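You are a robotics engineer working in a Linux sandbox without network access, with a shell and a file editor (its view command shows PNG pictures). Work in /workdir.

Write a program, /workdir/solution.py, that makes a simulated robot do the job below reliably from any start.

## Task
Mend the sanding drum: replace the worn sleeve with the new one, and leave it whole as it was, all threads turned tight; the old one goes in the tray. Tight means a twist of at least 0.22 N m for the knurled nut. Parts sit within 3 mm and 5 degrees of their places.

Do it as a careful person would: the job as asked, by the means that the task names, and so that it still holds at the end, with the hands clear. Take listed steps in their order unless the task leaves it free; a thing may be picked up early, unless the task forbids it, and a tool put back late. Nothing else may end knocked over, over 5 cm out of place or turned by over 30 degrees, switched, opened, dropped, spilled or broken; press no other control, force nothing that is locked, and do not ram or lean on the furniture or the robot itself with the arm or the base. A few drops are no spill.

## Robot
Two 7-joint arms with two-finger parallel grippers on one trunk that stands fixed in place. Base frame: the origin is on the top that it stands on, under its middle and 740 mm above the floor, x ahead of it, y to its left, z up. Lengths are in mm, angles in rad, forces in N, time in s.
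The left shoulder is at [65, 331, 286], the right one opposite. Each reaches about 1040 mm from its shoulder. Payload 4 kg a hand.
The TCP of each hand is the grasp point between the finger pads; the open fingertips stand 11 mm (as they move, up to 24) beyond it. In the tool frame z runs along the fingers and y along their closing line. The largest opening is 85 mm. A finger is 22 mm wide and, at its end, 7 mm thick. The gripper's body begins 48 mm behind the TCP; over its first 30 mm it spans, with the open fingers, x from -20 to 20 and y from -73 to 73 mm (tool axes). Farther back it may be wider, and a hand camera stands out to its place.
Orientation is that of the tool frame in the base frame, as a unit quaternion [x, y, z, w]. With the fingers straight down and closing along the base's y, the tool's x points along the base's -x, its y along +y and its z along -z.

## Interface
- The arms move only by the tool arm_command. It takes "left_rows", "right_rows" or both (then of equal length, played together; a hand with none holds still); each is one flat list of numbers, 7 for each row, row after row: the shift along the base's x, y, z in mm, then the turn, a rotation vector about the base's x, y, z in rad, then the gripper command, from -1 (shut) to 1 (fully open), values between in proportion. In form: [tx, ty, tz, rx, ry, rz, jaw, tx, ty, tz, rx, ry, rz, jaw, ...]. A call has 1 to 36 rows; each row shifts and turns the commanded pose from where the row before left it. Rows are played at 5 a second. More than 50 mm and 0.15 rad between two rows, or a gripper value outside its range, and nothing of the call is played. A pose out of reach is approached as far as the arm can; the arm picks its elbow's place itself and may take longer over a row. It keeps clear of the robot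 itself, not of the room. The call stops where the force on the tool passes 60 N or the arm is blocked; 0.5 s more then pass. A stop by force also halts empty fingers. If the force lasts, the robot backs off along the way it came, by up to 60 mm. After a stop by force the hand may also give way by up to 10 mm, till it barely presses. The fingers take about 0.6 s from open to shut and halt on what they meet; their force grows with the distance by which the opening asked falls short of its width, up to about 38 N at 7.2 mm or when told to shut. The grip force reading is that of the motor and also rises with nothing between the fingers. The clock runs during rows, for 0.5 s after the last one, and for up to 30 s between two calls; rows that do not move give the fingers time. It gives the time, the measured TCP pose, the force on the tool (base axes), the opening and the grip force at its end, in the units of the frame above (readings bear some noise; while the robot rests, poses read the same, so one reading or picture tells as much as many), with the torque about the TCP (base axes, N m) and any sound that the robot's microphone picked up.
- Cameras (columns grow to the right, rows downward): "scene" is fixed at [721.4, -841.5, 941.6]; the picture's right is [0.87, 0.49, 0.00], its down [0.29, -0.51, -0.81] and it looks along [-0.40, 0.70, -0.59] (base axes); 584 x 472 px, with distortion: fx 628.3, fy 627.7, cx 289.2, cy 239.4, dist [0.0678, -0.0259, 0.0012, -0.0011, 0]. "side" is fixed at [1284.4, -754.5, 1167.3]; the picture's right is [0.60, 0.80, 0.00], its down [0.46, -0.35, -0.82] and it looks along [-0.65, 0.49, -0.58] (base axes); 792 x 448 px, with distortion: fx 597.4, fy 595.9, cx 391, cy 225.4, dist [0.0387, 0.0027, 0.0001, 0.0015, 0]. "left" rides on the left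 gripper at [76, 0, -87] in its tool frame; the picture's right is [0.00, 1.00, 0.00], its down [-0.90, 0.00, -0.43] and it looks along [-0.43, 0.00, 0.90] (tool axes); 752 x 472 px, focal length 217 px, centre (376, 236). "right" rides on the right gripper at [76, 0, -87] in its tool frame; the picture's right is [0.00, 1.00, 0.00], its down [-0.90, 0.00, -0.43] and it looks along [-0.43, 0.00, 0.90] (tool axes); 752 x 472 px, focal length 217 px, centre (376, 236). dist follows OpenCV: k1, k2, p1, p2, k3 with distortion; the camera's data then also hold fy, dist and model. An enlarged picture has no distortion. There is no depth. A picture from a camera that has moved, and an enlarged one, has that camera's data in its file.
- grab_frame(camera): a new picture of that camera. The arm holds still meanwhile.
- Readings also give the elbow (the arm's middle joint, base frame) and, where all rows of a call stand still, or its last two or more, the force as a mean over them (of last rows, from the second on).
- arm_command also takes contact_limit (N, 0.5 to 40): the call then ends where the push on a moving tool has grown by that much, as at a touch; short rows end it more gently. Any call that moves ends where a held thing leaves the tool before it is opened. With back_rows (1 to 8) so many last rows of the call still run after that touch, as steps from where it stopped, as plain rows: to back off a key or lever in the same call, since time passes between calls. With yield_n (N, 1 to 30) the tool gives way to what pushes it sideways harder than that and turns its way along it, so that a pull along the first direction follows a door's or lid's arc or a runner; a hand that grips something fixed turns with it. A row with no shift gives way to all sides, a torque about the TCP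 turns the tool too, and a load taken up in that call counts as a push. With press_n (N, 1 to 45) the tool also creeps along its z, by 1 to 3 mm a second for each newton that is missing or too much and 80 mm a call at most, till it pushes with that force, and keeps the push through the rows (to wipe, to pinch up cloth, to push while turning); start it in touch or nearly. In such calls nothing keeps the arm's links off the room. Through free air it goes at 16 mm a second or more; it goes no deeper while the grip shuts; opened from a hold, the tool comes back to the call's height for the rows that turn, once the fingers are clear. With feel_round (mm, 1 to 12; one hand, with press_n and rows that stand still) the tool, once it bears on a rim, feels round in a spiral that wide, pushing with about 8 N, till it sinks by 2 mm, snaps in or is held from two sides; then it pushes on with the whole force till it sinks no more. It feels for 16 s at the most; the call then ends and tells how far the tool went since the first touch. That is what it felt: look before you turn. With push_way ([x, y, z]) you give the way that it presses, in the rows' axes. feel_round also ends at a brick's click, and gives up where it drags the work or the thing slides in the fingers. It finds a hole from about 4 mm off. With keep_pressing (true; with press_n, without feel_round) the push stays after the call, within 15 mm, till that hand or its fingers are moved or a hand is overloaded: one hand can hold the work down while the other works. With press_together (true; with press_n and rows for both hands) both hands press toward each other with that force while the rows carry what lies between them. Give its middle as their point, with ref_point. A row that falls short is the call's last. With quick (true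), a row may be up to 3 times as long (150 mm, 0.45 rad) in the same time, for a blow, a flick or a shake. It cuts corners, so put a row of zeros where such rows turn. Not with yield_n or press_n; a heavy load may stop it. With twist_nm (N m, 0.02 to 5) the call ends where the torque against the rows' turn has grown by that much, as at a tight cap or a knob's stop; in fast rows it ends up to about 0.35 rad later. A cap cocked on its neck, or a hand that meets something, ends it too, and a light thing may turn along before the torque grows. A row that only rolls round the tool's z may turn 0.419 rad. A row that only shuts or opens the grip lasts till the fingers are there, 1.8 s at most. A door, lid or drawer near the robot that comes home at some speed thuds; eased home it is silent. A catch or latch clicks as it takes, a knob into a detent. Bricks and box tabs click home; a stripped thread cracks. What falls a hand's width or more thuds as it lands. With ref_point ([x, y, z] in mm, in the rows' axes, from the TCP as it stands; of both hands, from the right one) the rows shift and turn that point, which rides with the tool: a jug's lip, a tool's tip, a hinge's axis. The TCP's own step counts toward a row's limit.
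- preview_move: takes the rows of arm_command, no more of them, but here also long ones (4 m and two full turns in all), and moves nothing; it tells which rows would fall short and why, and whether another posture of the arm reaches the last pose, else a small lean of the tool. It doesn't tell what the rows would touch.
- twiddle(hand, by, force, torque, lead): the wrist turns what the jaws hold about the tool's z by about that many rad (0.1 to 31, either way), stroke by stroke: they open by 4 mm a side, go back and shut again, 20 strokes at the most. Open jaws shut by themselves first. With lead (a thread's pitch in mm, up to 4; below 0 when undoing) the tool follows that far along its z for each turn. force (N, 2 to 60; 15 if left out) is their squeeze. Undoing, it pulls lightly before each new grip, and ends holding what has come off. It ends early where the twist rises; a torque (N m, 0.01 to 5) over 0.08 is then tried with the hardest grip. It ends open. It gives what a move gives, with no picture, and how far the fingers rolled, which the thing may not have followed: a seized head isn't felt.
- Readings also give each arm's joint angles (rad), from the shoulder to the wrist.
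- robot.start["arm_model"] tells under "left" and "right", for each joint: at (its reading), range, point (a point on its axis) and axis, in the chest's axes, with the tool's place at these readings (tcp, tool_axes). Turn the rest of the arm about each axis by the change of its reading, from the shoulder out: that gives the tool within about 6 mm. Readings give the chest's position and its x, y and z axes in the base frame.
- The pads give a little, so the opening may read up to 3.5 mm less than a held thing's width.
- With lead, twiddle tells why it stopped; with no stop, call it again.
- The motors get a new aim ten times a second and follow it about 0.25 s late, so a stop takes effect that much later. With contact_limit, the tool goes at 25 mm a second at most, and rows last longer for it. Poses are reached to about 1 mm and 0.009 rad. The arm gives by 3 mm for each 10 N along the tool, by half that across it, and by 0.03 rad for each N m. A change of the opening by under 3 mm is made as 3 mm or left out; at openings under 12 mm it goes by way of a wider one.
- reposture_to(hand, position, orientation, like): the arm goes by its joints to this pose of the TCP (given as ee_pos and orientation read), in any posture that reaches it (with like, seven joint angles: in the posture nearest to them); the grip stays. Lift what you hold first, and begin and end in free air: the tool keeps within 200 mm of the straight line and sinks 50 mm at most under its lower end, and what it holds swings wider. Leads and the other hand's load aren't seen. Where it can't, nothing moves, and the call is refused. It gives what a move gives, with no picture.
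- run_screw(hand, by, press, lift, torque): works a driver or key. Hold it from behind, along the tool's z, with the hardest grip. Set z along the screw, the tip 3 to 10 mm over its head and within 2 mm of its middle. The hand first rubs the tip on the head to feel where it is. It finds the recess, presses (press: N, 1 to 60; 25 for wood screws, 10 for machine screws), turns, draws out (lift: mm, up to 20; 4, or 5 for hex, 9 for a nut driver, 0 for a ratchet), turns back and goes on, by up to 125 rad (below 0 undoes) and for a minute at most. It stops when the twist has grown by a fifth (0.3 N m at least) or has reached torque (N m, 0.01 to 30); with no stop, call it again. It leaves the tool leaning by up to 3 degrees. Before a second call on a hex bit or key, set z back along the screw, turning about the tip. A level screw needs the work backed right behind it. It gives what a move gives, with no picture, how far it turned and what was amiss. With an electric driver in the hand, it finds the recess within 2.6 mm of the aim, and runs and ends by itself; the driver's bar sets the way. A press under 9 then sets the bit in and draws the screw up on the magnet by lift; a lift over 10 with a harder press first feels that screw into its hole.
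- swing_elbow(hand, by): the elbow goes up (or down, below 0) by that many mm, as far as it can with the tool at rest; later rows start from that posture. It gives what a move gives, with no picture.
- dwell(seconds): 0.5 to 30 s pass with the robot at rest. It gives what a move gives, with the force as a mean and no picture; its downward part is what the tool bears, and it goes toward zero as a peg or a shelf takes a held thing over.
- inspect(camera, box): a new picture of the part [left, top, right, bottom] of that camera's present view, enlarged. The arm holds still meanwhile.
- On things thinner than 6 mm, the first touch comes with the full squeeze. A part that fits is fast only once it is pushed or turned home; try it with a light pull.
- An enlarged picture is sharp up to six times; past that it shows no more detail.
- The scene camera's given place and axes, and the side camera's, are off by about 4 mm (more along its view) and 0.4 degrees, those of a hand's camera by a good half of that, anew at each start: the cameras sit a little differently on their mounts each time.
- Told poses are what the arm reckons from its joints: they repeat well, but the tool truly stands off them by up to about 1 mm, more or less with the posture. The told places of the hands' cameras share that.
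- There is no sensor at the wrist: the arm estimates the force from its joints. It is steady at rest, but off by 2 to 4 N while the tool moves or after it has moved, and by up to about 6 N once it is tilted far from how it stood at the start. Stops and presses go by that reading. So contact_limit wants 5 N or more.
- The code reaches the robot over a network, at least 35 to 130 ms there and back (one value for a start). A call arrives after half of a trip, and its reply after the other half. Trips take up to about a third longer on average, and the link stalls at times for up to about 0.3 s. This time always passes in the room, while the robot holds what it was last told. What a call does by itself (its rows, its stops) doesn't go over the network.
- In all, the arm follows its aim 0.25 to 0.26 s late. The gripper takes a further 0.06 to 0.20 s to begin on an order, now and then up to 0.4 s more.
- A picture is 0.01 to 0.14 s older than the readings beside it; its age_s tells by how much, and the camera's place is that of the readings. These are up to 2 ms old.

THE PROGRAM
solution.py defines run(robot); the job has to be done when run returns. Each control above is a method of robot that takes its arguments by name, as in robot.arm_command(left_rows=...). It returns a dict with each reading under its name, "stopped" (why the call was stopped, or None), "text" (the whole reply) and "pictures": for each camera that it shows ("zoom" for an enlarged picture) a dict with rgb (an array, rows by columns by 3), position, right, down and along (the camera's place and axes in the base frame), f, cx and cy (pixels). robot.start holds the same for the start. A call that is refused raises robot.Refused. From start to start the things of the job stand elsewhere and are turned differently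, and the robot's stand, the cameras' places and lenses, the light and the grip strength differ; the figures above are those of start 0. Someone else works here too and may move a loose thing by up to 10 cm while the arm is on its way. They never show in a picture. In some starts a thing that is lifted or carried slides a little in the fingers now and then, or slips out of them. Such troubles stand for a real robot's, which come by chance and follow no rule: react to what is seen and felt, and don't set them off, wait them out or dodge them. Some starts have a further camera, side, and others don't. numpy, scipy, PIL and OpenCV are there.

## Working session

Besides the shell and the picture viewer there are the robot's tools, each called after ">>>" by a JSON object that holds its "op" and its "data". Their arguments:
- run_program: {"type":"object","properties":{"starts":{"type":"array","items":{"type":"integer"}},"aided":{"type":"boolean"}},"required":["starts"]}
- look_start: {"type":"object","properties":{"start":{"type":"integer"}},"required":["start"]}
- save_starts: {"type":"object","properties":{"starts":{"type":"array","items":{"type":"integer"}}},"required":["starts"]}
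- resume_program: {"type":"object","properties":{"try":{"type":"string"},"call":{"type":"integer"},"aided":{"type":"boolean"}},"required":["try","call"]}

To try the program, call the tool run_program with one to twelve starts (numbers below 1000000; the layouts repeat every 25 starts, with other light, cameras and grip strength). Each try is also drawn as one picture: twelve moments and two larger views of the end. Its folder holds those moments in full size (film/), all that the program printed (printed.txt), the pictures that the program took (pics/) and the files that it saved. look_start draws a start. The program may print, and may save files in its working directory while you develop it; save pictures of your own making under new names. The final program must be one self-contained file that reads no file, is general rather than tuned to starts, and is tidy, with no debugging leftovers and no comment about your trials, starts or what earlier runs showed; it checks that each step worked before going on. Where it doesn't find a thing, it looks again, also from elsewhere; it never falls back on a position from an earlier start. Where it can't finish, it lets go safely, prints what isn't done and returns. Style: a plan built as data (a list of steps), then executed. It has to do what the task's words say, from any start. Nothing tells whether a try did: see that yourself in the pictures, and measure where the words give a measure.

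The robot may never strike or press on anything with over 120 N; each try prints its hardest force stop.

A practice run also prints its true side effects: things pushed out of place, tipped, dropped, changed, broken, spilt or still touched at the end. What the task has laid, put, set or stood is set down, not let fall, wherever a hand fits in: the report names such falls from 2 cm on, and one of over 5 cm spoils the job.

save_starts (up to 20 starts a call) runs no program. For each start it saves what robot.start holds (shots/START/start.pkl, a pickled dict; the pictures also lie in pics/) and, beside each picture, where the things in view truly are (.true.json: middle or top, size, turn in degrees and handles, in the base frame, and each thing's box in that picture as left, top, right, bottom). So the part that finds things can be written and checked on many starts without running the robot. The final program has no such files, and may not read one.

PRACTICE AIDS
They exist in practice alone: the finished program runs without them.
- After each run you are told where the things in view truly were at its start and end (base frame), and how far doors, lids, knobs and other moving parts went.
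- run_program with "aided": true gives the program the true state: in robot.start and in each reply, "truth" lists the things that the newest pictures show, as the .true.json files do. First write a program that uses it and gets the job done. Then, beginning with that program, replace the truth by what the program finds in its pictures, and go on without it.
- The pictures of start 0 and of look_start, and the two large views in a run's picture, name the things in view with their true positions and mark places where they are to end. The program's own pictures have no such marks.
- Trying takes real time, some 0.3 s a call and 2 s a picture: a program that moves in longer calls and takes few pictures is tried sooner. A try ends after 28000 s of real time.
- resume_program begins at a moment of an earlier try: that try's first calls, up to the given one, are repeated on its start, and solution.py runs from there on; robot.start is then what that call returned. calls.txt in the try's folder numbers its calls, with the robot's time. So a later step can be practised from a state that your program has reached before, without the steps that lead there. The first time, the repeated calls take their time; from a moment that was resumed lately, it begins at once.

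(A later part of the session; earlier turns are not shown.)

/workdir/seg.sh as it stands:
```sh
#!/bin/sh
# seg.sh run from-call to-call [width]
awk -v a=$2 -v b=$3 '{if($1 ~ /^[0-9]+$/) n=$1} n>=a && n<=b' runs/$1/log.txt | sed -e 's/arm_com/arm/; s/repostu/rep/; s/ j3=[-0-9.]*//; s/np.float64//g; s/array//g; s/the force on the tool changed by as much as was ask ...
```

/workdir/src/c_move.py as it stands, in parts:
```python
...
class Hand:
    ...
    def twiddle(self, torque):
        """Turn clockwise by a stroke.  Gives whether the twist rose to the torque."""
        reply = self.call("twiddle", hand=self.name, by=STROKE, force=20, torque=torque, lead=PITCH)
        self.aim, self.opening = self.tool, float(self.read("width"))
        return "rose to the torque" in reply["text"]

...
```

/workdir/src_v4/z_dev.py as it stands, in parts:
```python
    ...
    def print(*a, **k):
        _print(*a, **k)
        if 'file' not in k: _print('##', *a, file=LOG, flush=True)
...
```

>>> {"op": "run_program", "data": {"starts": [38,39,40,41,42,43,44,45,46,47,48,49], "aided": true}}

```text
start 38: the program ran to its end; ended at 525 s after 233 calls; force stops 0; side effects: none; picture: runs/027_start38/film.png
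truly, at the start (base frame, mm): new sleeve middle [93.0, 91.0, 37.0], turned 18.0 degrees; guide ring middle [49.0, 191.0, 139.0], turned -135.0 degrees; knurled nut middle [49.0, 191.0, 153.0], turned -135.0 degrees; worn sleeve middle [49.0, 191.0, 95.0], turned -135.0 degrees; tray top [247.0, 375.0, 4.0], turned -135.0 degrees; leaflet middle [328.0, 43.0, 133.0], turned -135.0 degrees; tray middle [247.0, 375.0, 20.0], turned -135.0 degrees
truly, at the end (base frame, mm): new sleeve middle [50.0, 191.0, 95.0], turned -42.0 degrees; guide ring middle [49.0, 191.0, 139.0], turned -19.0 degrees; knurled nut middle [49.0, 191.0, 153.0], turned -172.0 degrees; worn sleeve middle [241.0, 377.0, 41.0], turned -75.0 degrees; tray top [247.0, 375.0, 4.0], turned -135.0 degrees; leaflet middle [328.0, 43.0, 133.0], turned -135.0 degrees; tray middle [247.0, 375.0, 20.0], turned -135.0 degrees
Done: find the drum, the new sleeve and the tray.
Done: measure the drum.
Done: undo the nut.
Done: set the nut aside.
Done: set the ring aside.
Done: put the worn sleeve in the tray.
Done: see that the core has stayed on the shaft.
Done: fit the new sleeve.
Done: put the ring back.
Done: put the nut back.
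Done: tighten the nut.
Done: check the tray and clear the hand away.
drum [ 48.65 191.02   0.  ] yaw -2.85 cam [ 2.79  0.95 -2.03] calls 233 clock 524.8 real 636

start 39: the program ran to its end; ended at 419 s after 219 calls; force stops 0; side effects: none; picture: runs/027_start39/film.png
truly, at the start (base frame, mm): new sleeve middle [194.0, -181.0, 37.0], turned -123.0 degrees; guide ring middle [100.0, -130.0, 139.0], turned -90.0 degrees; knurled nut middle [100.0, -130.0, 153.0], turned -90.0 degrees; worn sleeve middle [100.0, -130.0, 95.0], turned -90.0 degrees; tray top [110.0, 140.0, 4.0], turned -90.0 degrees; leaflet middle [443.0, -236.0, 133.0], turned -98.0 degrees
truly, at the end (base frame, mm): new sleeve middle [100.0, -130.0, 95.0], turned -124.0 degrees; guide ring middle [100.0, -130.0, 139.0], turned -84.0 degrees; knurled nut middle [100.0, -130.0, 153.0], turned -97.0 degrees; worn sleeve middle [108.0, 136.0, 41.0], turned -120.0 degrees; tray middle [110.0, 140.0, 20.0], turned -90.0 degrees
Done: find the drum, the new sleeve and the tray.
Done: measure the drum.
Done: undo the nut.
Done: set the nut aside.
Done: set the ring aside.
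Done: put the worn sleeve in the tray.
Done: see that the core has stayed on the shaft.
Done: fit the new sleeve.
Done: put the ring back.
Done: put the nut back.
Done: tighten the nut.
Done: check the tray and clear the hand away.
drum [ 100.92 -129.8     0.  ] yaw 0.0 cam [ 0.22 -2.26 -1.26] calls 219 clock 419.2 real 544

start 40: the program ran to its end; ended at 428 s after 219 calls; force stops 0; side effects: none; picture: runs/027_start40/film.png
truly, at the start (base frame, mm): new sleeve middle [133.0, 260.0, 37.0], turned 96.0 degrees; guide ring middle [100.0, 130.0, 139.0], turned 90.0 degrees; knurled nut middle [100.0, 130.0, 153.0], turned 90.0 degrees; worn sleeve middle [100.0, 130.0, 95.0], turned 90.0 degrees; tray top [90.0, -140.0, 4.0], turned 90.0 degrees
truly, at the end (base frame, mm): new sleeve middle [100.0, 130.0, 95.0], turned 110.0 degrees; guide ring middle [100.0, 130.0, 139.0], turned 102.0 degrees; knurled nut middle [100.0, 130.0, 153.0], turned 148.0 degrees; worn sleeve middle [91.0, -141.0, 41.0], turned 135.0 degrees; tray top [90.0, -140.0, 4.0], turned 90.0 degrees; tray middle [90.0, -140.0, 20.0], turned 90.0 degrees
Done: find the drum, the new sleeve and the tray.
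Done: measure the drum.
Done: undo the nut.
Done: set the nut aside.
Done: set the ring aside.
Done: put the worn sleeve in the tray.
Done: see that the core has stayed on the shaft.
Done: fit the new sleeve.
Done: put the ring back.
Done: put the nut back.
Done: tighten the nut.
Done: check the tray and clear the hand away.
drum [100.41 130.51   0.  ] yaw 0.0 cam [ 0.17 -2.56 -4.05] calls 219 clock 428.0 real 554

start 41: the program ran to its end; ended at 424 s after 225 calls; force stops 0; side effects: none; picture: runs/027_start41/film.png
truly, at the start (base frame, mm): new sleeve middle [241.0, 430.0, 37.0], turned -146.0 degrees; guide ring middle [150.0, 180.0, 139.0], turned 90.0 degrees; knurled nut middle [150.0, 180.0, 153.0], turned 90.0 degrees; worn sleeve middle [150.0, 180.0, 95.0], turned 90.0 degrees; tray top [140.0, -90.0, 4.0], turned 90.0 degrees
truly, at the end (base frame, mm): new sleeve middle [150.0, 179.0, 95.0], turned -73.0 degrees; guide ring middle [150.0, 180.0, 139.0], turned 80.0 degrees; knurled nut middle [150.0, 180.0, 153.0], turned 23.0 degrees; worn sleeve middle [138.0, -90.0, 41.0], turned 120.0 degrees; tray top [140.0, -90.0, 4.0], turned 90.0 degrees; tray middle [140.0, -90.0, 20.0], turned 90.0 degrees
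Done: find the drum, the new sleeve and the tray.
Done: measure the drum.
Done: undo the nut.
Done: set the nut aside.
Setback while trying to set the ring aside: the right hand lost its load.
Done: set the ring aside.
Done: put the worn sleeve in the tray.
Done: see that the core has stayed on the shaft.
Done: fit the new sleeve.
Done: put the ring back.
Done: put the nut back.
Done: tighten the nut.
Done: check the tray and clear the hand away.
drum [150.9  180.05   0.  ] yaw 0.0 cam [ 1.87 -0.96 -3.91] calls 225 clock 424.3 real 552

start 42: the program ran to its end; ended at 411 s after 216 calls; force stops 0; side effects: none; picture: runs/027_start42/film.png
truly, at the start (base frame, mm): new sleeve middle [42.0, 176.0, 37.0], turned 106.0 degrees; guide ring middle [150.0, 130.0, 139.0], turned 90.0 degrees; knurled nut middle [150.0, 130.0, 153.0], turned 90.0 degrees; worn sleeve middle [150.0, 130.0, 95.0], turned 90.0 degrees; tray top [140.0, -140.0, 4.0], turned 90.0 degrees; tray middle [140.0, -140.0, 20.0], turned 90.0 degrees
truly, at the end (base frame, mm): new sleeve middle [150.0, 130.0, 95.0], turned 91.0 degrees; guide ring middle [150.0, 130.0, 139.0], turned 91.0 degrees; knurled nut middle [150.0, 130.0, 153.0], turned 154.0 degrees; worn sleeve middle [141.0, -142.0, 41.0], turned 120.0 degrees; tray top [140.0, -140.0, 4.0], turned 90.0 degrees; tray middle [140.0, -140.0, 20.0], turned 90.0 degrees
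Done: find the drum, the new sleeve and the tray.
Done: measure the drum.
Done: undo the nut.
Done: set the nut aside.
Done: set the ring aside.
Done: put the worn sleeve in the tray.
Done: see that the core has stayed on the shaft.
Done: fit the new sleeve.
Done: put the ring back.
Done: put the nut back.
Done: tighten the nut.
Done: check the tray and clear the hand away.
drum [150.15 129.97   0.  ] yaw 0.0 cam [-0.64 -2.63  1.18] calls 216 clock 410.9 real 565

start 43: the program ran to its end; ended at 432 s after 218 calls; force stops 0; side effects: none; picture: runs/027_start43/film.png
truly, at the start (base frame, mm): new sleeve middle [153.0, 216.0, 37.0], turned -148.0 degrees; guide ring middle [150.0, 80.0, 139.0], turned 90.0 degrees; knurled nut middle [150.0, 80.0, 153.0], turned 90.0 degrees; worn sleeve middle [150.0, 80.0, 95.0], turned 90.0 degrees; tray top [140.0, -190.0, 4.0], turned 90.0 degrees
truly, at the end (base frame, mm): new sleeve middle [150.0, 81.0, 95.0], turned -147.0 degrees; guide ring middle [150.0, 80.0, 139.0], turned 169.0 degrees; knurled nut middle [150.0, 80.0, 153.0], turned 126.0 degrees; worn sleeve middle [139.0, -190.0, 41.0], turned 120.0 degrees; tray top [140.0, -190.0, 4.0], turned 90.0 degrees; tray middle [140.0, -190.0, 20.0], turned 90.0 degrees
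Done: find the drum, the new sleeve and the tray.
Done: measure the drum.
Done: undo the nut.
Done: set the nut aside.
Setback while trying to set the ring aside: the right hand lost its load.
Done: set the ring aside.
Done: put the worn sleeve in the tray.
Done: see that the core has stayed on the shaft.
Done: fit the new sleeve.
Done: put the ring back.
Done: put the nut back.
Done: tighten the nut.
Done: check the tray and clear the hand away.
drum [151.2   80.58   0.  ] yaw 0.0 cam [-0.53  0.67  4.92] calls 218 clock 432.1 real 571

start 44: the program ran to its end; ended at 475 s after 250 calls; force stops 0; side effects: none; picture: runs/027_start44/film.png
truly, at the start (base frame, mm): new sleeve middle [254.0, 352.0, 37.0], turned -21.0 degrees; guide ring middle [150.0, 180.0, 139.0], turned 90.0 degrees; knurled nut middle [150.0, 180.0, 153.0], turned 90.0 degrees; worn sleeve middle [150.0, 180.0, 95.0], turned 90.0 degrees; tray top [140.0, -90.0, 4.0], turned 90.0 degrees
truly, at the end (base frame, mm): new sleeve middle [150.0, 180.0, 95.0], turned -83.0 degrees; guide ring middle [150.0, 180.0, 139.0], turned 103.0 degrees; knurled nut middle [150.0, 180.0, 153.0], turned 37.0 degrees; worn sleeve middle [141.0, -91.0, 41.0], turned 60.0 degrees; tray top [140.0, -90.0, 4.0], turned 90.0 degrees; tray middle [140.0, -90.0, 20.0], turned 90.0 degrees
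Done: find the drum, the new sleeve and the tray.
Done: measure the drum.
Done: undo the nut.
Done: set the nut aside.
Done: set the ring aside.
Done: put the worn sleeve in the tray.
Done: see that the core has stayed on the shaft.
Setback while trying to fit the new sleeve: the new sleeve is not where it was expected.
Done: fit the new sleeve.
Setback while trying to put the ring back: the right hand lost its load.
Done: put the ring back.
Done: put the nut back.
Done: tighten the nut.
Done: check the tray and clear the hand away.
drum [148.63 179.62   0.  ] yaw 0.0 cam [-1.99 -1.12  3.74] calls 250 clock 474.8 real 618

start 45: the program ran to its end; ended at 449 s after 235 calls; force stops 0; side effects: none; picture: runs/027_start45/film.png
truly, at the start (base frame, mm): new sleeve middle [192.0, -307.0, 37.0], turned -57.0 degrees; guide ring middle [100.0, -130.0, 139.0], turned -90.0 degrees; knurled nut middle [100.0, -130.0, 153.0], turned -90.0 degrees; worn sleeve middle [100.0, -130.0, 95.0], turned -90.0 degrees; tray top [110.0, 140.0, 4.0], turned -90.0 degrees; leaflet middle [429.0, -247.0, 133.0], turned -109.0 degrees
truly, at the end (base frame, mm): new sleeve middle [100.0, -130.0, 95.0], turned -95.0 degrees; guide ring middle [100.0, -130.0, 139.0], turned -101.0 degrees; knurled nut middle [100.0, -130.0, 153.0], turned -87.0 degrees; worn sleeve middle [108.0, 144.0, 41.0], turned -127.0 degrees; tray top [110.0, 140.0, 4.0], turned -90.0 degrees; tray middle [110.0, 140.0, 20.0], turned -90.0 degrees
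Done: find the drum, the new sleeve and the tray.
Done: measure the drum.
Done: undo the nut.
Done: set the nut aside.
Done: set the ring aside.
Done: put the worn sleeve in the tray.
Done: see that the core has stayed on the shaft.
Setback while trying to fit the new sleeve: the left hand lost its load.
Done: fit the new sleeve.
Done: put the ring back.
Done: put the nut back.
Done: tighten the nut.
Done: check the tray and clear the hand away.
drum [  99.19 -129.26    0.  ] yaw 0.0 cam [1.84 1.09 2.39] calls 235 clock 449.3 real 599

start 46: the program ran to its end; ended at 451 s after 232 calls; force stops 0; side effects: none; picture: runs/027_start46/film.png
truly, at the start (base frame, mm): new sleeve middle [192.0, 346.0, 37.0], turned -20.0 degrees; guide ring middle [150.0, 180.0, 139.0], turned 90.0 degrees; knurled nut middle [150.0, 180.0, 153.0], turned 90.0 degrees; worn sleeve middle [150.0, 180.0, 95.0], turned 90.0 degrees; tray top [140.0, -90.0, 4.0], turned 90.0 degrees
truly, at the end (base frame, mm): new sleeve middle [150.0, 180.0, 95.0], turned -5.0 degrees; guide ring middle [150.0, 180.0, 139.0], turned 87.0 degrees; knurled nut middle [150.0, 180.0, 153.0], turned -46.0 degrees; worn sleeve middle [140.0, -90.0, 41.0], turned 60.0 degrees; tray top [140.0, -90.0, 4.0], turned 90.0 degrees; tray middle [140.0, -90.0, 20.0], turned 90.0 degrees
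Done: find the drum, the new sleeve and the tray.
Done: measure the drum.
Done: undo the nut.
Done: set the nut aside.
Done: set the ring aside.
Done: put the worn sleeve in the tray.
Done: see that the core has stayed on the shaft.
Done: fit the new sleeve.
Done: put the ring back.
Setback while trying to put the nut back: the nut is not where it was expected.
Done: put the nut back.
Done: tighten the nut.
Done: check the tray and clear the hand away.
drum [149.31 179.6    0.  ] yaw 0.0 cam [ 0.93 -0.23 -0.53] calls 232 clock 450.9 real 586

start 47: the program ran to its end; ended at 442 s after 232 calls; force stops 0; side effects: none; picture: runs/027_start47/film.png
truly, at the start (base frame, mm): new sleeve middle [183.0, 301.0, 37.0], turned -15.0 degrees; guide ring middle [100.0, 130.0, 139.0], turned 90.0 degrees; knurled nut middle [100.0, 130.0, 153.0], turned 90.0 degrees; worn sleeve middle [100.0, 130.0, 95.0], turned 90.0 degrees; tray top [90.0, -140.0, 4.0], turned 90.0 degrees
truly, at the end (base frame, mm): new sleeve middle [100.0, 130.0, 95.0], turned -14.0 degrees; guide ring middle [100.0, 130.0, 139.0], turned 17.0 degrees; knurled nut middle [100.0, 130.0, 153.0], turned 152.0 degrees; worn sleeve middle [91.0, -138.0, 41.0], turned 135.0 degrees; tray top [90.0, -140.0, 4.0], turned 90.0 degrees; tray middle [90.0, -140.0, 20.0], turned 90.0 degrees
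Done: find the drum, the new sleeve and the tray.
Done: measure the drum.
Done: undo the nut.
Done: set the nut aside.
Done: set the ring aside.
Done: put the worn sleeve in the tray.
Done: see that the core has stayed on the shaft.
Done: fit the new sleeve.
Setback while trying to put the ring back: the ring is not where it was expected.
Done: put the ring back.
Done: put the nut back.
Done: tighten the nut.
Done: check the tray and clear the hand away.
drum [100.03 129.34   0.  ] yaw 0.0 cam [-0.5  -0.71 -3.96] calls 232 clock 442.2 real 567

start 48: the program ran to its end; ended at 417 s after 218 calls; force stops 0; side effects: none; picture: runs/027_start48/film.png
truly, at the start (base frame, mm): new sleeve middle [155.0, 30.0, 37.0], turned 105.0 degrees; guide ring middle [100.0, 130.0, 139.0], turned 90.0 degrees; knurled nut middle [100.0, 130.0, 153.0], turned 90.0 degrees; worn sleeve middle [100.0, 130.0, 95.0], turned 90.0 degrees; tray top [90.0, -140.0, 4.0], turned 90.0 degrees
truly, at the end (base frame, mm): new sleeve middle [100.0, 130.0, 95.0], turned 135.0 degrees; guide ring middle [100.0, 130.0, 139.0], turned 88.0 degrees; knurled nut middle [100.0, 130.0, 153.0], turned 48.0 degrees; worn sleeve middle [87.0, -133.0, 41.0], turned 120.0 degrees; tray top [90.0, -140.0, 4.0], turned 90.0 degrees; tray middle [90.0, -140.0, 20.0], turned 90.0 degrees
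Done: find the drum, the new sleeve and the tray.
Done: measure the drum.
Done: undo the nut.
Done: set the nut aside.
Done: set the ring aside.
Done: put the worn sleeve in the tray.
Done: see that the core has stayed on the shaft.
Done: fit the new sleeve.
Done: put the ring back.
Done: put the nut back.
Done: tighten the nut.
Done: check the tray and clear the hand away.
drum [ 99.93 130.73   0.  ] yaw 0.0 cam [1.05 3.15 3.05] calls 218 clock 417.2 real 541

start 49: the program ran to its end; ended at 428 s after 228 calls; force stops 0; side effects: none; picture: runs/027_start49/film.png
truly, at the start (base frame, mm): new sleeve middle [172.0, 251.0, 37.0], turned 82.0 degrees; guide ring middle [100.0, 130.0, 139.0], turned 90.0 degrees; knurled nut middle [100.0, 130.0, 153.0], turned 90.0 degrees; worn sleeve middle [100.0, 130.0, 95.0], turned 90.0 degrees; tray top [90.0, -140.0, 4.0], turned 90.0 degrees
truly, at the end (base frame, mm): new sleeve middle [100.0, 130.0, 95.0], turned 79.0 degrees; guide ring middle [100.0, 130.0, 139.0], turned 97.0 degrees; knurled nut middle [100.0, 130.0, 153.0], turned 51.0 degrees; worn sleeve middle [87.0, -137.0, 41.0], turned 135.0 degrees; tray top [90.0, -140.0, 4.0], turned 90.0 degrees; tray middle [90.0, -140.0, 20.0], turned 90.0 degrees
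Done: find the drum, the new sleeve and the tray.
Done: measure the drum.
Done: undo the nut.
Done: set the nut aside.
Done: set the ring aside.
Done: put the worn sleeve in the tray.
Done: see that the core has stayed on the shaft.
Done: fit the new sleeve.
Done: put the ring back.
Setback while trying to put the nut back: the nut is not where it was expected.
Done: put the nut back.
Done: tighten the nut.
Done: check the tray and clear the hand away.
drum [ 99.95 129.38   0.  ] yaw 0.0 cam [ 1.83  2.19 -1.08] calls 228 clock 428.3 real 547
```

View /workdir/runs/027_start44/film.png

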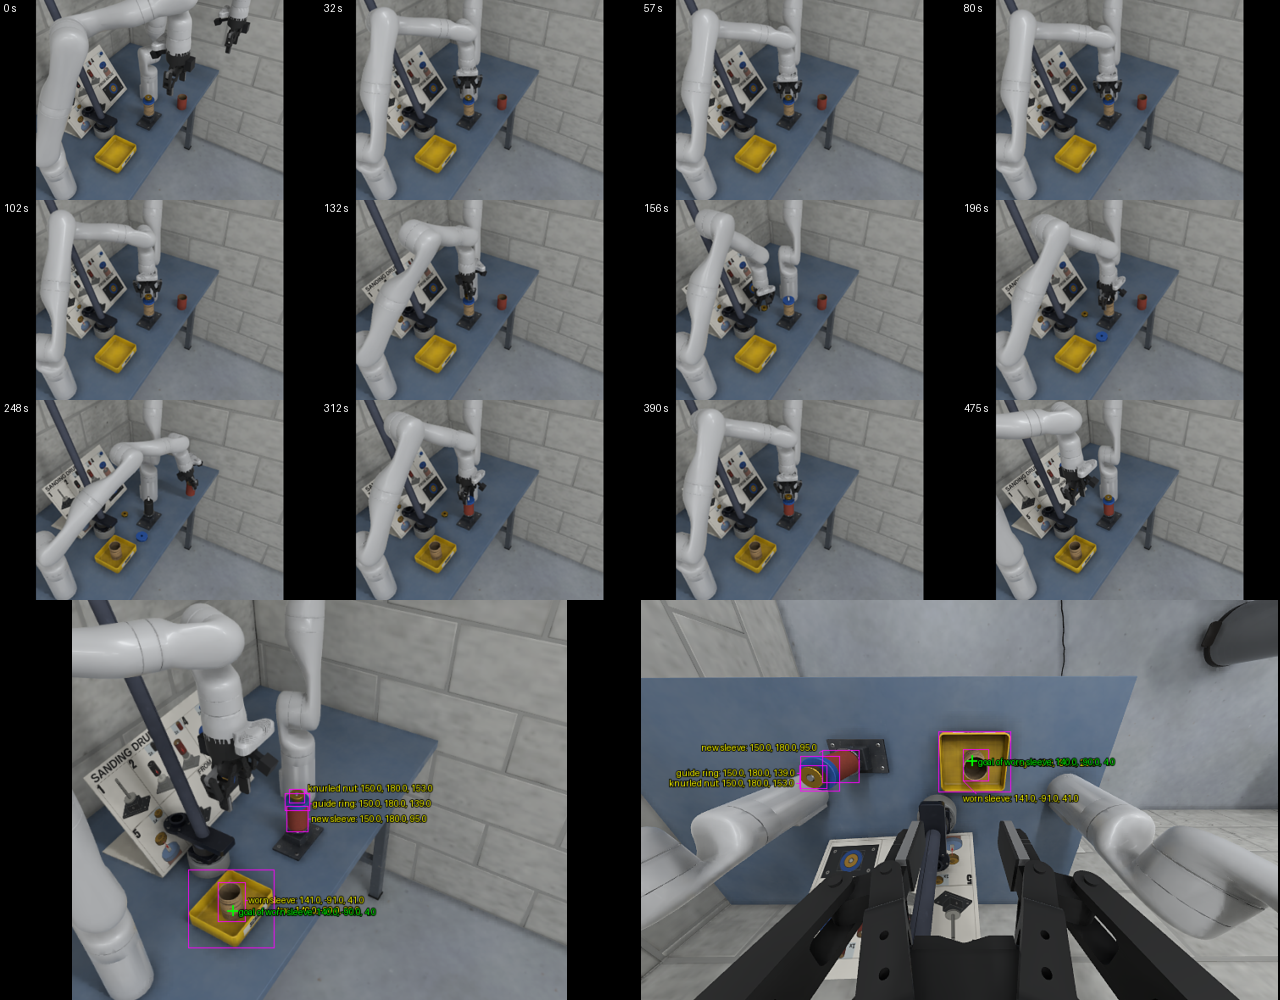

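View /workdir/start0/pics/000_scene.png

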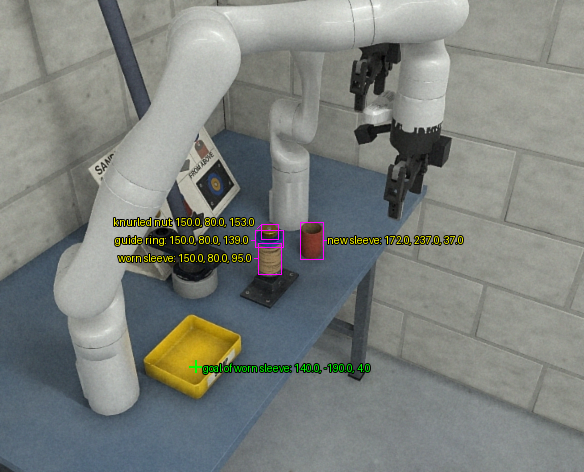

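```bash
cd /workdir; cat shots/0/pics/000_scene.true.json | tr -d ' \n' | cut -c1-2500; echo; tail -12 runs/027_start44/calls.txt | cut -c1-200
```

```text
{"time_s":0.0,"things":[{"name":"newsleeve","centre":[172.0,237.0,37.0],"size":[52.0,52.0,74.0],"yaw":87.0,"tilt":0,"foot_top_z":[0.0,74.0],"box":[300,222,323,259]},{"name":"guidering","centre":[150.0,80.0,139.0],"size":[58.0,58.0,12.0],"yaw":90.0,"tilt":0,"foot_top_z":[133.0,145.0],"box":[255,230,283,247]},{"name":"knurlednut","centre":[150.0,80.0,153.0],"size":[36.0,36.0,17.0],"yaw":90.0,"tilt":0,"foot_top_z":[145.0,162.0],"box":[261,224,278,239]},{"name":"wornsleeve","centre":[150.0,80.0,95.0],"size":[52.0,52.0,74.0],"yaw":90.0,"tilt":0,"foot_top_z":[58.0,132.0],"box":[258,243,281,274]},{"name":"tray","top":[140.0,-190.0,4.0],"size":[136.0,116.0],"yaw":90.0}]}

239 442.8 s arm_command
240 442.9 s inspect
241 451.0 s twiddle
242 453.8 s arm_command
243 453.9 s inspect
244 467.0 s twiddle
245 468.4 s arm_command
246 468.5 s inspect
247 469.6 s arm_command
248 472.9 s reposture_to
249 474.8 s reposture_to
250 474.9 s grab_frame
```

```bash
cd /workdir && for r in runs/027_start*; do echo "$(basename $r) gmax=$(grep -o ' g=[0-9.]*' $r/log.txt | cut -d= -f2 | sort -n | tail -1) $(grep twiddle $r/log.txt | sed -e 's/^ *\([0-9]*\) .*rolled: \([0-9.]*\).*strokes: \([0-9]\)/\1:\2,\3/' -e 's/stopped: the twist at the wrist//' | tr -d "']" | tr '\n' ' ')"; done
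cp solution.py sol_keep.py
cat > solution.py <<'EOF'
import numpy as np
def run(robot):
    s=robot.start
    h=min(('left','right'),key=lambda h:s[h+'_ee_pos'][2])
    def go(rows,**k): return robot.arm_command(**{h+'_rows':[float(x) for x in rows]},**k)
    def yaw():
        t=robot.grab_frame(camera=h)['truth']
        return [(x['yaw'],x['centre'][2]) for x in t if 'nut' in x['name']]
    r=go([0,0,0,0,0,0,-1]*5)
    t0=r[h+'_ft_torque'][2]
    print(h,r[h+'_ee_pos'],r[h+'_width'],r[h+'_gripper_force'],t0,yaw())
    for sign,n in ((-1,7),(1,22)):
        for k in range(n):
            r=go([0,0,0,0,0,sign*0.008,-1]+[0,0,0,0,0,0,-1]*2)
            print(sign,k,'Tz',round(r[h+'_ft_torque'][2]-t0,2),yaw())
EOF
```

```text
027_start38 gmax=36.4 220:2.007,3 223:2.007,3 226:0.297,2,  rose to the torque asked for 
027_start39 gmax=33.4 210:2.007,2 213:0.698,3,  rose to the torque asked for 
027_start40 gmax=35.3 210:2.007,2 213:0.017,2,  rose to the torque asked for 
027_start41 gmax=37.4 219:0.192,2,  rose to the torque asked for 
027_start42 gmax=34.3 207:2.007,2 210:0.75,2,  rose to the torque asked for 
027_start43 gmax=36.3 206:2.007,2 209:2.007,2 212:0.716,2,  rose to the torque asked for 
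027_start44 gmax=39.8 241:2.007,2 244:0.541,2,  rose to the torque asked for 
027_start45 gmax=34.3 226:2.007,2 229:0.942,3,  rose to the torque asked for 
027_start46 gmax=33.4 223:2.007,2 226:0.419,2,  rose to the torque asked for 
027_start47 gmax=37.3 223:2.007,2 226:0.559,2,  rose to the torque asked for 
027_start48 gmax=38.4 206:2.007,2 209:2.007,2 212:0.367,2,  rose to the torque asked for 
027_start49 gmax=42.3 219:2.007,2 222:0.035,2,  rose to the torque asked for 
```

>>> {"op": "resume_program", "data": {"try": "027_start40", "call": 214, "aided": true}}

```text
start 40: the program ran to its end; ended at 462 s after 60 calls; force stops 0; side effects: drum nut is still touched; picture: runs/028_start40/film.png
truly, at the start (base frame, mm): new sleeve middle [133.0, 260.0, 37.0], turned 96.0 degrees; guide ring middle [100.0, 130.0, 139.0], turned 90.0 degrees; knurled nut middle [100.0, 130.0, 153.0], turned 90.0 degrees; worn sleeve middle [100.0, 130.0, 95.0], turned 90.0 degrees; tray top [90.0, -140.0, 4.0], turned 90.0 degrees
truly, at the end (base frame, mm): new sleeve middle [100.0, 130.0, 95.0], turned 110.0 degrees; guide ring middle [100.0, 130.0, 139.0], turned 103.0 degrees; knurled nut middle [100.0, 130.0, 153.0], turned 152.0 degrees; worn sleeve middle [91.0, -141.0, 41.0], turned 135.0 degrees; tray top [90.0, -140.0, 4.0], turned 90.0 degrees; tray middle [90.0, -140.0, 20.0], turned 90.0 degrees; leaflet middle [-227.0, 168.0, 133.0], turned 105.0 degrees
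right [100.4, 130.2, 171.8] 36.0 34.8 -0.07 [(148.0, 153.0)]
-1 0 Tz 0.08 [(148.0, 153.0)]
-1 1 Tz 0.1 [(148.0, 153.0)]
-1 2 Tz 0.15 [(147.0, 153.0)]
-1 3 Tz 0.09 [(147.0, 153.0)]
-1 4 Tz 0.07 [(147.0, 153.0)]
-1 5 Tz -0.01 [(147.0, 153.0)]
-1 6 Tz 0.11 [(147.0, 153.0)]
1 0 Tz -0.04 [(147.0, 153.0)]
1 1 Tz -0.22 [(147.0, 153.0)]
1 2 Tz -0.35 [(148.0, 153.0)]
1 3 Tz -0.11 [(148.0, 153.0)]
1 4 Tz -0.36 [(148.0, 153.0)]
1 5 Tz -0.21 [(148.0, 153.0)]
1 6 Tz -0.3 [(149.0, 153.0)]
1 7 Tz -0.32 [(149.0, 153.0)]
1 8 Tz -0.26 [(149.0, 153.0)]
1 9 Tz -0.21 [(149.0, 153.0)]
1 10 Tz -0.23 [(150.0, 153.0)]
1 11 Tz -0.24 [(150.0, 153.0)]
1 12 Tz -0.24 [(150.0, 153.0)]
1 13 Tz -0.22 [(150.0, 153.0)]
1 14 Tz -0.21 [(151.0, 153.0)]
1 15 Tz -0.22 [(151.0, 153.0)]
1 16 Tz -0.21 [(151.0, 153.0)]
1 17 Tz -0.38 [(151.0, 153.0)]
1 18 Tz -0.16 [(151.0, 153.0)]
1 19 Tz -0.34 [(152.0, 153.0)]
1 20 Tz -0.19 [(152.0, 153.0)]
1 21 Tz -0.16 [(152.0, 153.0)]
```

>>> {"op": "resume_program", "data": {"try": "027_start39", "call": 214, "aided": true}}

```text
start 39: the program ran to its end; ended at 452 s after 60 calls; force stops 0; side effects: drum nut is still touched; picture: runs/029_start39/film.png
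truly, at the start (base frame, mm): new sleeve middle [194.0, -181.0, 37.0], turned -123.0 degrees; guide ring middle [100.0, -130.0, 139.0], turned -90.0 degrees; knurled nut middle [100.0, -130.0, 153.0], turned -90.0 degrees; worn sleeve middle [100.0, -130.0, 95.0], turned -90.0 degrees; tray top [110.0, 140.0, 4.0], turned -90.0 degrees; leaflet middle [443.0, -236.0, 133.0], turned -98.0 degrees
truly, at the end (base frame, mm): new sleeve middle [100.0, -130.0, 95.0], turned -124.0 degrees; guide ring middle [100.0, -130.0, 139.0], turned -84.0 degrees; knurled nut middle [100.0, -130.0, 153.0], turned -97.0 degrees; worn sleeve middle [108.0, 136.0, 41.0], turned -120.0 degrees; tray middle [110.0, 140.0, 20.0], turned -90.0 degrees; leaflet middle [443.0, -236.0, 133.0], turned -98.0 degrees
left [100.6, -130.0, 170.8] 35.6 32.1 0.04 [(-97.0, 153.0)]
-1 0 Tz 0.14 [(-97.0, 153.0)]
-1 1 Tz 0.24 [(-97.0, 153.0)]
-1 2 Tz 0.24 [(-97.0, 153.0)]
-1 3 Tz 0.22 [(-98.0, 153.0)]
-1 4 Tz 0.24 [(-98.0, 153.0)]
-1 5 Tz 0.19 [(-98.0, 153.0)]
-1 6 Tz 0.16 [(-98.0, 153.0)]
1 0 Tz 0.13 [(-98.0, 153.0)]
1 1 Tz -0.03 [(-98.0, 153.0)]
1 2 Tz -0.3 [(-98.0, 153.0)]
1 3 Tz -0.33 [(-98.0, 153.0)]
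1 4 Tz -0.23 [(-97.0, 153.0)]
1 5 Tz -0.12 [(-97.0, 153.0)]
1 6 Tz -0.13 [(-97.0, 153.0)]
1 7 Tz -0.03 [(-97.0, 153.0)]
1 8 Tz -0.11 [(-97.0, 153.0)]
1 9 Tz -0.15 [(-97.0, 153.0)]
1 10 Tz 0.03 [(-97.0, 153.0)]
1 11 Tz -0.04 [(-97.0, 153.0)]
1 12 Tz -0.03 [(-97.0, 153.0)]
1 13 Tz -0.05 [(-97.0, 153.0)]
1 14 Tz -0.27 [(-97.0, 153.0)]
1 15 Tz -0.02 [(-97.0, 153.0)]
1 16 Tz -0.14 [(-97.0, 153.0)]
1 17 Tz 0.1 [(-97.0, 153.0)]
1 18 Tz -0.04 [(-97.0, 153.0)]
1 19 Tz -0.14 [(-97.0, 153.0)]
1 20 Tz -0.06 [(-97.0, 153.0)]
1 21 Tz -0.09 [(-97.0, 153.0)]
```

```bash
cd /workdir && ./seg.sh 027_start40 207 216 230; ./seg.sh 027_start39 207 216 230
cat > solution.py <<'EOF'
import numpy as np, math
from scipy.spatial.transform import Rotation
def run(robot):
    s=robot.start
    h=min(('left','right'),key=lambda h:s[h+'_ee_pos'][2])
    def go(rows,**k): return robot.arm_command(**{h+'_rows':[float(x) for x in rows]},**k)
    def yaw():
        t=robot.grab_frame(camera=h)['truth']
        return [(x['yaw'],x['foot_top_z'][0]) for x in t if 'nut' in x['name']]
    def ty(r):
        f=Rotation.from_quat(r[h+'_orientation']).as_matrix(); return round(math.degrees(math.atan2(f[0,1],-f[1,1])),1)
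    r=go([0,0,0,0,0,0,0.2]*5)
    print(r['text'])
    for stroke in range(2):
        r=go([0,0,0,0,0,0,-1]*5)
        print(h,r[h+'_ee_pos'],r[h+'_width'],r[h+'_gripper_force'],r[h+'_ft_torque'],ty(r),yaw())
        for k in range(20):
            r=go([0,0,-0.028,0,0,-0.1,-1]+[0,0,0,0,0,0,-1]*3)
            print(k,'Tz',r[h+'_ft_torque'][2],[robot.dwell(seconds=0.5)[h+'_ft_torque'][2] for _ in range(2)],ty(r),yaw(),r.get('sound'))
        go([0,0,0,0,0,0,0.2]*3+[0,0,0,0,0,0.4,0.2]*5)
EOF
```

```text
 207 t=393.2 arm r p=[100.5 129.7 171.1] yaw=-57 tilt=0.1 w=35.6 g=12.6 F=[-1.4, -4.6, -0.3] Tz=0.01 
 208 t=395.8 arm r p=[100.9 130.3 171.1] yaw=57 tilt=0.0 w=50.0 g=0.1 F=[-0.3, -0.9, 0.6] Tz=-0.13 
 209 inspect right [('knurled nut', [100.0, 130.0, 154.0], 0)]
 fit nut: [100.29 130.6 154.51] d=[-0.13 0.08 -0.09] tilt=[-0. 0.] share=0.91
 210 t=403.7 twiddle r p=[100.4 129.7 170.8] yaw=-57 tilt=0.1 w=54.0 g=0.1 F=[-2.2, -1.6, 0.9] Tz=0.01 {'by': 2.0, 'force': 20, 'torque': 0.4, 'lead': 1.75} ['fingers rolled: 2.007', 'strokes: 2']
 211 t=406.1 arm r p=[100.7 131. 171.9] yaw=57 tilt=0.2 w=50.0 g=0.1 F=[0.0, -0.3, 1.5] Tz=-0.02 
 212 inspect right [('knurled nut', [100.0, 130.0, 153.0], 0)]
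 fit nut: [100.19 130.65 154.15] d=[-0.22 0.14 -0.36] tilt=[-0. 0.] share=0.88
 213 t=418.6 twiddle r p=[100.9 130.4 171.5] yaw=44 tilt=0.3 w=54.5 g=0.1 F=[-1.0, -1.5, 0.8] Tz=-0.09 {'by': 2.0, 'force': 20, 'torque': 0.4, 'lead': 1.75} ['fingers rolled: 0.017', 'strokes: 2', 'stopped: the twist at the wrist 
 214 t=420.4 arm r p=[100.1 130.3 171.9] yaw=57 tilt=0.2 w=50.4 g=0.0 F=[0.1, 2.4, -0.7] Tz=-0.11 
 215 inspect right 
 fit nut: [100.26 130.61 153.91] d=[-0.15 0.1 -0.24] tilt=[-0. 0.] share=0.90
## Done: tighten the nut.
 > whereabouts worn sleeve
 < whereabouts (([ 91.79, -140.13, 41.44]), ([-0., 0., 1.])) cpu 0.0
 216 t=421.6 arm r p=[100.2 129.7 218.7] yaw=57 tilt=0.2 w=50.4 g=0.0 F=[-0.9, -0.2, -1.9] Tz=-0.1 
 207 t=367.5 arm l p=[ 101.1 -131.1 170.8] yaw=-57 tilt=0.1 w=34.7 g=6.5 F=[-0.6, -1.1, -0.8] Tz=0.04 
 208 t=370.1 arm l p=[ 101.2 -130. 170.9] yaw=57 tilt=0.3 w=50.5 g=0.1 F=[-1.2, 0.6, -0.1] Tz=-0.01 
 209 inspect left [('knurled nut', [100.0, -130.0, 154.0], 0)]
 fit nut: [ 100.8 -129.72 154.1 ] d=[-0.11 0.08 -0.2 ] tilt=[-0. 0.] share=0.90
 210 t=385.6 twiddle l p=[ 100.6 -130.4 170. ] yaw=-56 tilt=0.4 w=53.3 g=0.0 F=[-0.8, 0.6, -0.6] Tz=-0.06 {'by': 2.0, 'force': 20, 'torque': 0.4, 'lead': 1.75} ['fingers rolled: 2.007', 'strokes: 2']
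 211 t=388.1 arm l p=[ 101.1 -130.1 171.7] yaw=57 tilt=0.4 w=50.5 g=0.1 F=[-1.2, -0.1, 0.3] Tz=0.06 
 212 inspect left 
 fit nut: [ 100.75 -129.69 153.46] d=[-0.16 0.11 -0.63] tilt=[-0. 0.] share=0.89
 213 t=409.8 twiddle l p=[ 100.2 -129.8 172.6] yaw=7 tilt=0.3 w=54.2 g=0.1 F=[0.2, 0.2, 0.3] Tz=0.01 {'by': 2.0, 'force': 20, 'torque': 0.4, 'lead': 1.75} ['fingers rolled: 0.698', 'strokes: 3', 'stopped: the twist at the wrist ro
 214 t=411.8 arm l p=[ 100.4 -130. 170.8] yaw=57 tilt=0.1 w=50.5 g=0.2 F=[-1.0, 0.9, 1.0] Tz=0.03 
 215 inspect left [('knurled nut', [100.0, -130.0, 153.0], 0)]
 fit nut: [ 100.85 -129.76 153.54] d=[-0.06 0.04 0.08] tilt=[-0. 0.] share=0.88
## Done: tighten the nut.
 > whereabouts worn sleeve
 < whereabouts (([108.85, 135.68, 41.02]), ([0., 0., 1.])) cpu 0.0
 216 t=412.9 arm l p=[ 101.1 -130.5 219.1] yaw=57 tilt=0.0 w=50.5 g=0.0 F=[-0.7, -0.3, -0.5] Tz=-0.01 
```

>>> {"op": "resume_program", "data": {"try": "027_start40", "call": 209, "aided": true}}

```text
start 40: the program ran to its end; ended at 564 s after 167 calls; force stops 0; side effects: none; picture: runs/030_start40/film.png
truly, at the start (base frame, mm): new sleeve middle [133.0, 260.0, 37.0], turned 96.0 degrees; guide ring middle [100.0, 130.0, 139.0], turned 90.0 degrees; knurled nut middle [100.0, 130.0, 153.0], turned 90.0 degrees; worn sleeve middle [100.0, 130.0, 95.0], turned 90.0 degrees; tray top [90.0, -140.0, 4.0], turned 90.0 degrees
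truly, at the end (base frame, mm): new sleeve middle [100.0, 130.0, 95.0], turned 110.0 degrees; guide ring middle [100.0, 130.0, 139.0], turned 100.0 degrees; knurled nut middle [100.0, 130.0, 153.0], turned 141.0 degrees; worn sleeve middle [91.0, -141.0, 41.0], turned 135.0 degrees; tray top [90.0, -140.0, 4.0], turned 90.0 degrees; tray middle [90.0, -140.0, 20.0], turned 90.0 degrees; leaflet middle [-227.0, 168.0, 133.0], turned 105.0 degrees
 angles: [0.937, 0.674, -0.89, 1.641, 0.571, 1.108, -0.984]
right_elbow: [219.1, -126.2, 617.8]
right joints allow a turn about the tool's z of: [3.142, -4.538]
chest position: [-0.1, -0.0, 285.9]
chest axes: [[1.0, 0.0, 0.0], [0.0, 1.0, 0.0], [0.0, 0.0, 1.0]]
right [100.6, 130.2, 171.0] 36.0 34.9 [0.13, -0.02, -0.1] 57.2 [(-95.0, 145.0)]
0 Tz -0.07 [-0.06, -0.08] 51.7 [(-100.0, 145.0)] None
1 Tz -0.04 [-0.11, -0.04] 45.9 [(-106.0, 145.0)] None
2 Tz -0.07 [-0.01, -0.06] 40.1 [(-112.0, 145.0)] None
3 Tz -0.1 [-0.07, -0.1] 34.3 [(-118.0, 145.0)] None
4 Tz -0.08 [-0.02, -0.08] 28.8 [(-123.0, 145.0)] None
5 Tz -0.13 [-0.16, -0.12] 22.8 [(-129.0, 145.0)] None
6 Tz -0.11 [-0.08, -0.08] 17.1 [(-135.0, 145.0)] None
7 Tz -0.1 [-0.09, -0.11] 11.7 [(-141.0, 145.0)] None
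8 Tz -0.1 [-0.12, -0.09] 5.8 [(-146.0, 145.0)] None
9 Tz -0.16 [-0.15, -0.14] -0.1 [(-152.0, 145.0)] None
10 Tz -0.03 [-0.04, -0.02] -5.8 [(-158.0, 145.0)] None
11 Tz 0.01 [0.01, 0.01] -11.5 [(-164.0, 145.0)] None
12 Tz 0.04 [0.04, 0.03] -17.1 [(-169.0, 145.0)] None
13 Tz 0.0 [0.04, 0.01] -23.0 [(-175.0, 145.0)] None
14 Tz 0.03 [0.02, 0.0] -28.7 [(179.0, 145.0)] None
15 Tz 0.01 [-0.05, 0.01] -34.2 [(173.0, 145.0)] None
16 Tz -0.01 [-0.05, -0.05] -40.0 [(168.0, 145.0)] None
17 Tz 0.0 [0.0, 0.0] -45.5 [(162.0, 145.0)] None
18 Tz 0.2 [0.08, 0.07] -51.0 [(157.0, 145.0)] None
19 Tz 0.18 [0.02, -0.02] -56.7 [(151.0, 145.0)] None
right [100.3, 130.1, 171.5] 36.0 35.0 [0.0, 0.0, -0.11] 57.2 [(151.0, 145.0)]
0 Tz 0.08 [0.1, -0.08] 51.7 [(151.0, 145.0)] None
1 Tz 0.15 [0.22, 0.04] 46.3 [(151.0, 145.0)] None
2 Tz 0.37 [0.25, 0.29] 40.9 [(147.0, 145.0)] None
3 Tz 0.59 [0.36, 0.43] 35.4 [(143.0, 145.0)] None
4 Tz 0.4 [0.35, 0.22] 29.4 [(143.0, 145.0)] None
5 Tz 0.4 [0.25, 0.23] 23.5 [(143.0, 145.0)] None
6 Tz 0.13 [0.09, -0.12] 17.2 [(143.0, 145.0)] None
7 Tz 0.04 [-0.05, -0.07] 11.5 [(143.0, 145.0)] None
8 Tz 0.69 [0.6, 0.53] 6.4 [(143.0, 145.0)] None
9 Tz 0.31 [0.4, 0.19] 0.6 [(142.0, 145.0)] None
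10 Tz 0.16 [0.15, 0.11] -5.2 [(142.0, 145.0)] None
11 Tz 0.2 [0.16, 0.07] -11.2 [(142.0, 145.0)] None
12 Tz 0.08 [-0.14, -0.14] -17.0 [(142.0, 145.0)] None
13 Tz -0.01 [0.26, 0.1] -22.7 [(142.0, 145.0)] None
14 Tz 0.29 [0.37, -0.07] -27.7 [(141.0, 145.0)] None
15 Tz 0.36 [0.16, 0.09] -33.7 [(141.0, 145.0)] None
16 Tz 0.18 [0.36, 0.31] -39.8 [(141.0, 145.0)] None
17 Tz 0.15 [-0.18, 0.03] -45.8 [(141.0, 145.0)] None
18 Tz 0.12 [-0.38, -0.19] -51.6 [(141.0, 145.0)] None
19 Tz 0.64 [0.75, 0.58] -56.5 [(141.0, 145.0)] None
```

```bash
cd /workdir && cat > solution.py <<'EOF'
import numpy as np, math
from scipy.spatial.transform import Rotation
def run(robot):
    s=robot.start
    h=min(('left','right'),key=lambda h:s[h+'_ee_pos'][2])
    def go(rows,**k): return robot.arm_command(**{h+'_rows':[float(x) for x in rows]},**k)
    def yaw():
        t=robot.grab_frame(camera=h)['truth']
        return [x['yaw'] for x in t if 'nut' in x['name']]
    def ty(r):
        f=Rotation.from_quat(r[h+'_orientation']).as_matrix(); return round(math.degrees(math.atan2(f[0,1],-f[1,1])),1)
    r=go([0,0,0,0,0,0,0.2]*5); y0=ty(r); p0=np.array(r[h+'_ee_pos'])
    for T in (0.4,0.4,0.4,0.4,0.5,0.5,0.6):
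        r=robot.twiddle(hand=h,by=2.0,force=20,torque=T,lead=1.75)
        print(T,[l for l in r['text'].split('\n') if l.startswith(('fingers','stop','sound'))],yaw())
        a=math.radians(y0-ty(r)); d=p0-np.array(r[h+'_ee_pos'])
        go([0,0,0,0,0,a/6,0.2]*6+[*d,0,0,0,0.2])
    go([0,0,0,0,0,-0.25,0.2]*4)
    r=go([0,0,0,0,0,0,-1]*5)
    print('grip',r[h+'_gripper_force'],r[h+'_ft_torque'][2],ty(r),yaw())
    out=[]
    for k in range(20):
        r=go([0,0,0,0,0,0.05,-1])
        out.append((r[h+'_ft_torque'][2],ty(r),*yaw()))
    print(out)
EOF
```

```text
(no output)
```

>>> {"op": "resume_program", "data": {"try": "027_start40", "call": 209, "aided": true}}

```text
start 40: the program ran to its end; ended at 513 s after 65 calls; force stops 0; side effects: drum nut is still touched; picture: runs/031_start40/film.png
truly, at the start (base frame, mm): new sleeve middle [133.0, 260.0, 37.0], turned 96.0 degrees; guide ring middle [100.0, 130.0, 139.0], turned 90.0 degrees; knurled nut middle [100.0, 130.0, 153.0], turned 90.0 degrees; worn sleeve middle [100.0, 130.0, 95.0], turned 90.0 degrees; tray top [90.0, -140.0, 4.0], turned 90.0 degrees
truly, at the end (base frame, mm): new sleeve middle [100.0, 130.0, 95.0], turned 110.0 degrees; guide ring middle [100.0, 130.0, 139.0], turned 102.0 degrees; knurled nut middle [100.0, 130.0, 154.0], turned -169.0 degrees; worn sleeve middle [91.0, -141.0, 41.0], turned 135.0 degrees; tray top [90.0, -140.0, 4.0], turned 90.0 degrees; tray middle [90.0, -140.0, 20.0], turned 90.0 degrees; leaflet middle [-227.0, 168.0, 133.0], turned 105.0 degrees
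0.4 ['fingers rolled: 2.007'] [151.0]
0.4 ['fingers rolled: 0.192', 'stopped: the twist at the wrist rose to the torque asked for'] [145.0]
0.4 ['fingers rolled: 0.297', 'stopped: the twist at the wrist rose to the torque asked for'] [144.0]
0.4 ['fingers rolled: 0.297', 'stopped: the twist at the wrist rose to the torque asked for'] [143.0]
0.5 ['fingers rolled: 2.007'] [142.0]
0.5 ['fingers rolled: 0.367', 'stopped: the twist at the wrist rose to the torque asked for'] [142.0]
0.6 ['fingers rolled: 2.007'] [141.0]
grip 34.6 -0.04 -0.2 [141.0]
[(-0.08, 2.5, 141.0), (-0.32, 5.0, 142.0), (-0.34, 7.8, 142.0), (-0.56, 10.3, 144.0), (-0.54, 13.2, 147.0), (-0.37, 16.4, 150.0), (-0.05, 19.3, 153.0), (-0.1, 22.4, 156.0), (-0.18, 25.7, 159.0), (-0.15, 28.1, 162.0), (-0.15, 31.2, 165.0), (-0.08, 34.1, 167.0), (-0.08, 37.0, 170.0), (0.09, 39.6, 173.0), (-0.09, 42.6, 176.0), (-0.06, 45.8, 179.0), (-0.06, 48.4, -178.0), (-0.12, 51.3, -175.0), (-0.02, 54.3, -172.0), (-0.1, 56.9, -169.0)]
```

>>> {"op": "resume_program", "data": {"try": "027_start39", "call": 209, "aided": true}}

```text
start 39: the program ran to its end; ended at 527 s after 65 calls; force stops 0; side effects: drum nut is still touched; picture: runs/032_start39/film.png
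truly, at the start (base frame, mm): new sleeve middle [194.0, -181.0, 37.0], turned -123.0 degrees; guide ring middle [100.0, -130.0, 139.0], turned -90.0 degrees; knurled nut middle [100.0, -130.0, 153.0], turned -90.0 degrees; worn sleeve middle [100.0, -130.0, 95.0], turned -90.0 degrees; tray top [110.0, 140.0, 4.0], turned -90.0 degrees; leaflet middle [443.0, -236.0, 133.0], turned -98.0 degrees
truly, at the end (base frame, mm): new sleeve middle [100.0, -130.0, 95.0], turned -124.0 degrees; guide ring middle [100.0, -130.0, 139.0], turned -84.0 degrees; knurled nut middle [100.0, -130.0, 154.0], turned -79.0 degrees; worn sleeve middle [108.0, 136.0, 41.0], turned -120.0 degrees; tray middle [110.0, 140.0, 20.0], turned -90.0 degrees; leaflet middle [443.0, -236.0, 133.0], turned -98.0 degrees
0.4 ['fingers rolled: 2.007'] [-68.0]
0.4 ['fingers rolled: 0.75', 'stopped: the twist at the wrist rose to the torque asked for'] [-97.0]
0.4 ['fingers rolled: 0.297', 'stopped: the twist at the wrist rose to the torque asked for'] [-100.0]
0.4 ['fingers rolled: 0.367', 'stopped: the twist at the wrist rose to the torque asked for'] [-100.0]
0.5 ['fingers rolled: 2.007'] [-101.0]
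0.5 ['fingers rolled: 0.175', 'stopped: the twist at the wrist rose to the torque asked for'] [-101.0]
0.6 ['fingers rolled: 2.007'] [-102.0]
grip 32.4 0.18 0.3 [-102.0]
[(-0.29, 2.4, -102.0), (-0.46, 4.8, -102.0), (-0.55, 7.8, -101.0), (-0.52, 10.6, -101.0), (-0.34, 13.7, -101.0), (-0.32, 16.6, -101.0), (-0.25, 19.6, -100.0), (-0.2, 22.6, -100.0), (-0.12, 25.7, -100.0), (-0.1, 28.6, -100.0), (-0.13, 31.6, -100.0), (-0.26, 34.2, -100.0), (-0.59, 36.3, -100.0), (-0.41, 39.4, -97.0), (-0.19, 42.5, -94.0), (0.01, 45.4, -91.0), (-0.27, 48.5, -88.0), (-0.13, 51.2, -85.0), (-0.09, 54.3, -82.0), (-0.2, 57.1, -79.0)]
```

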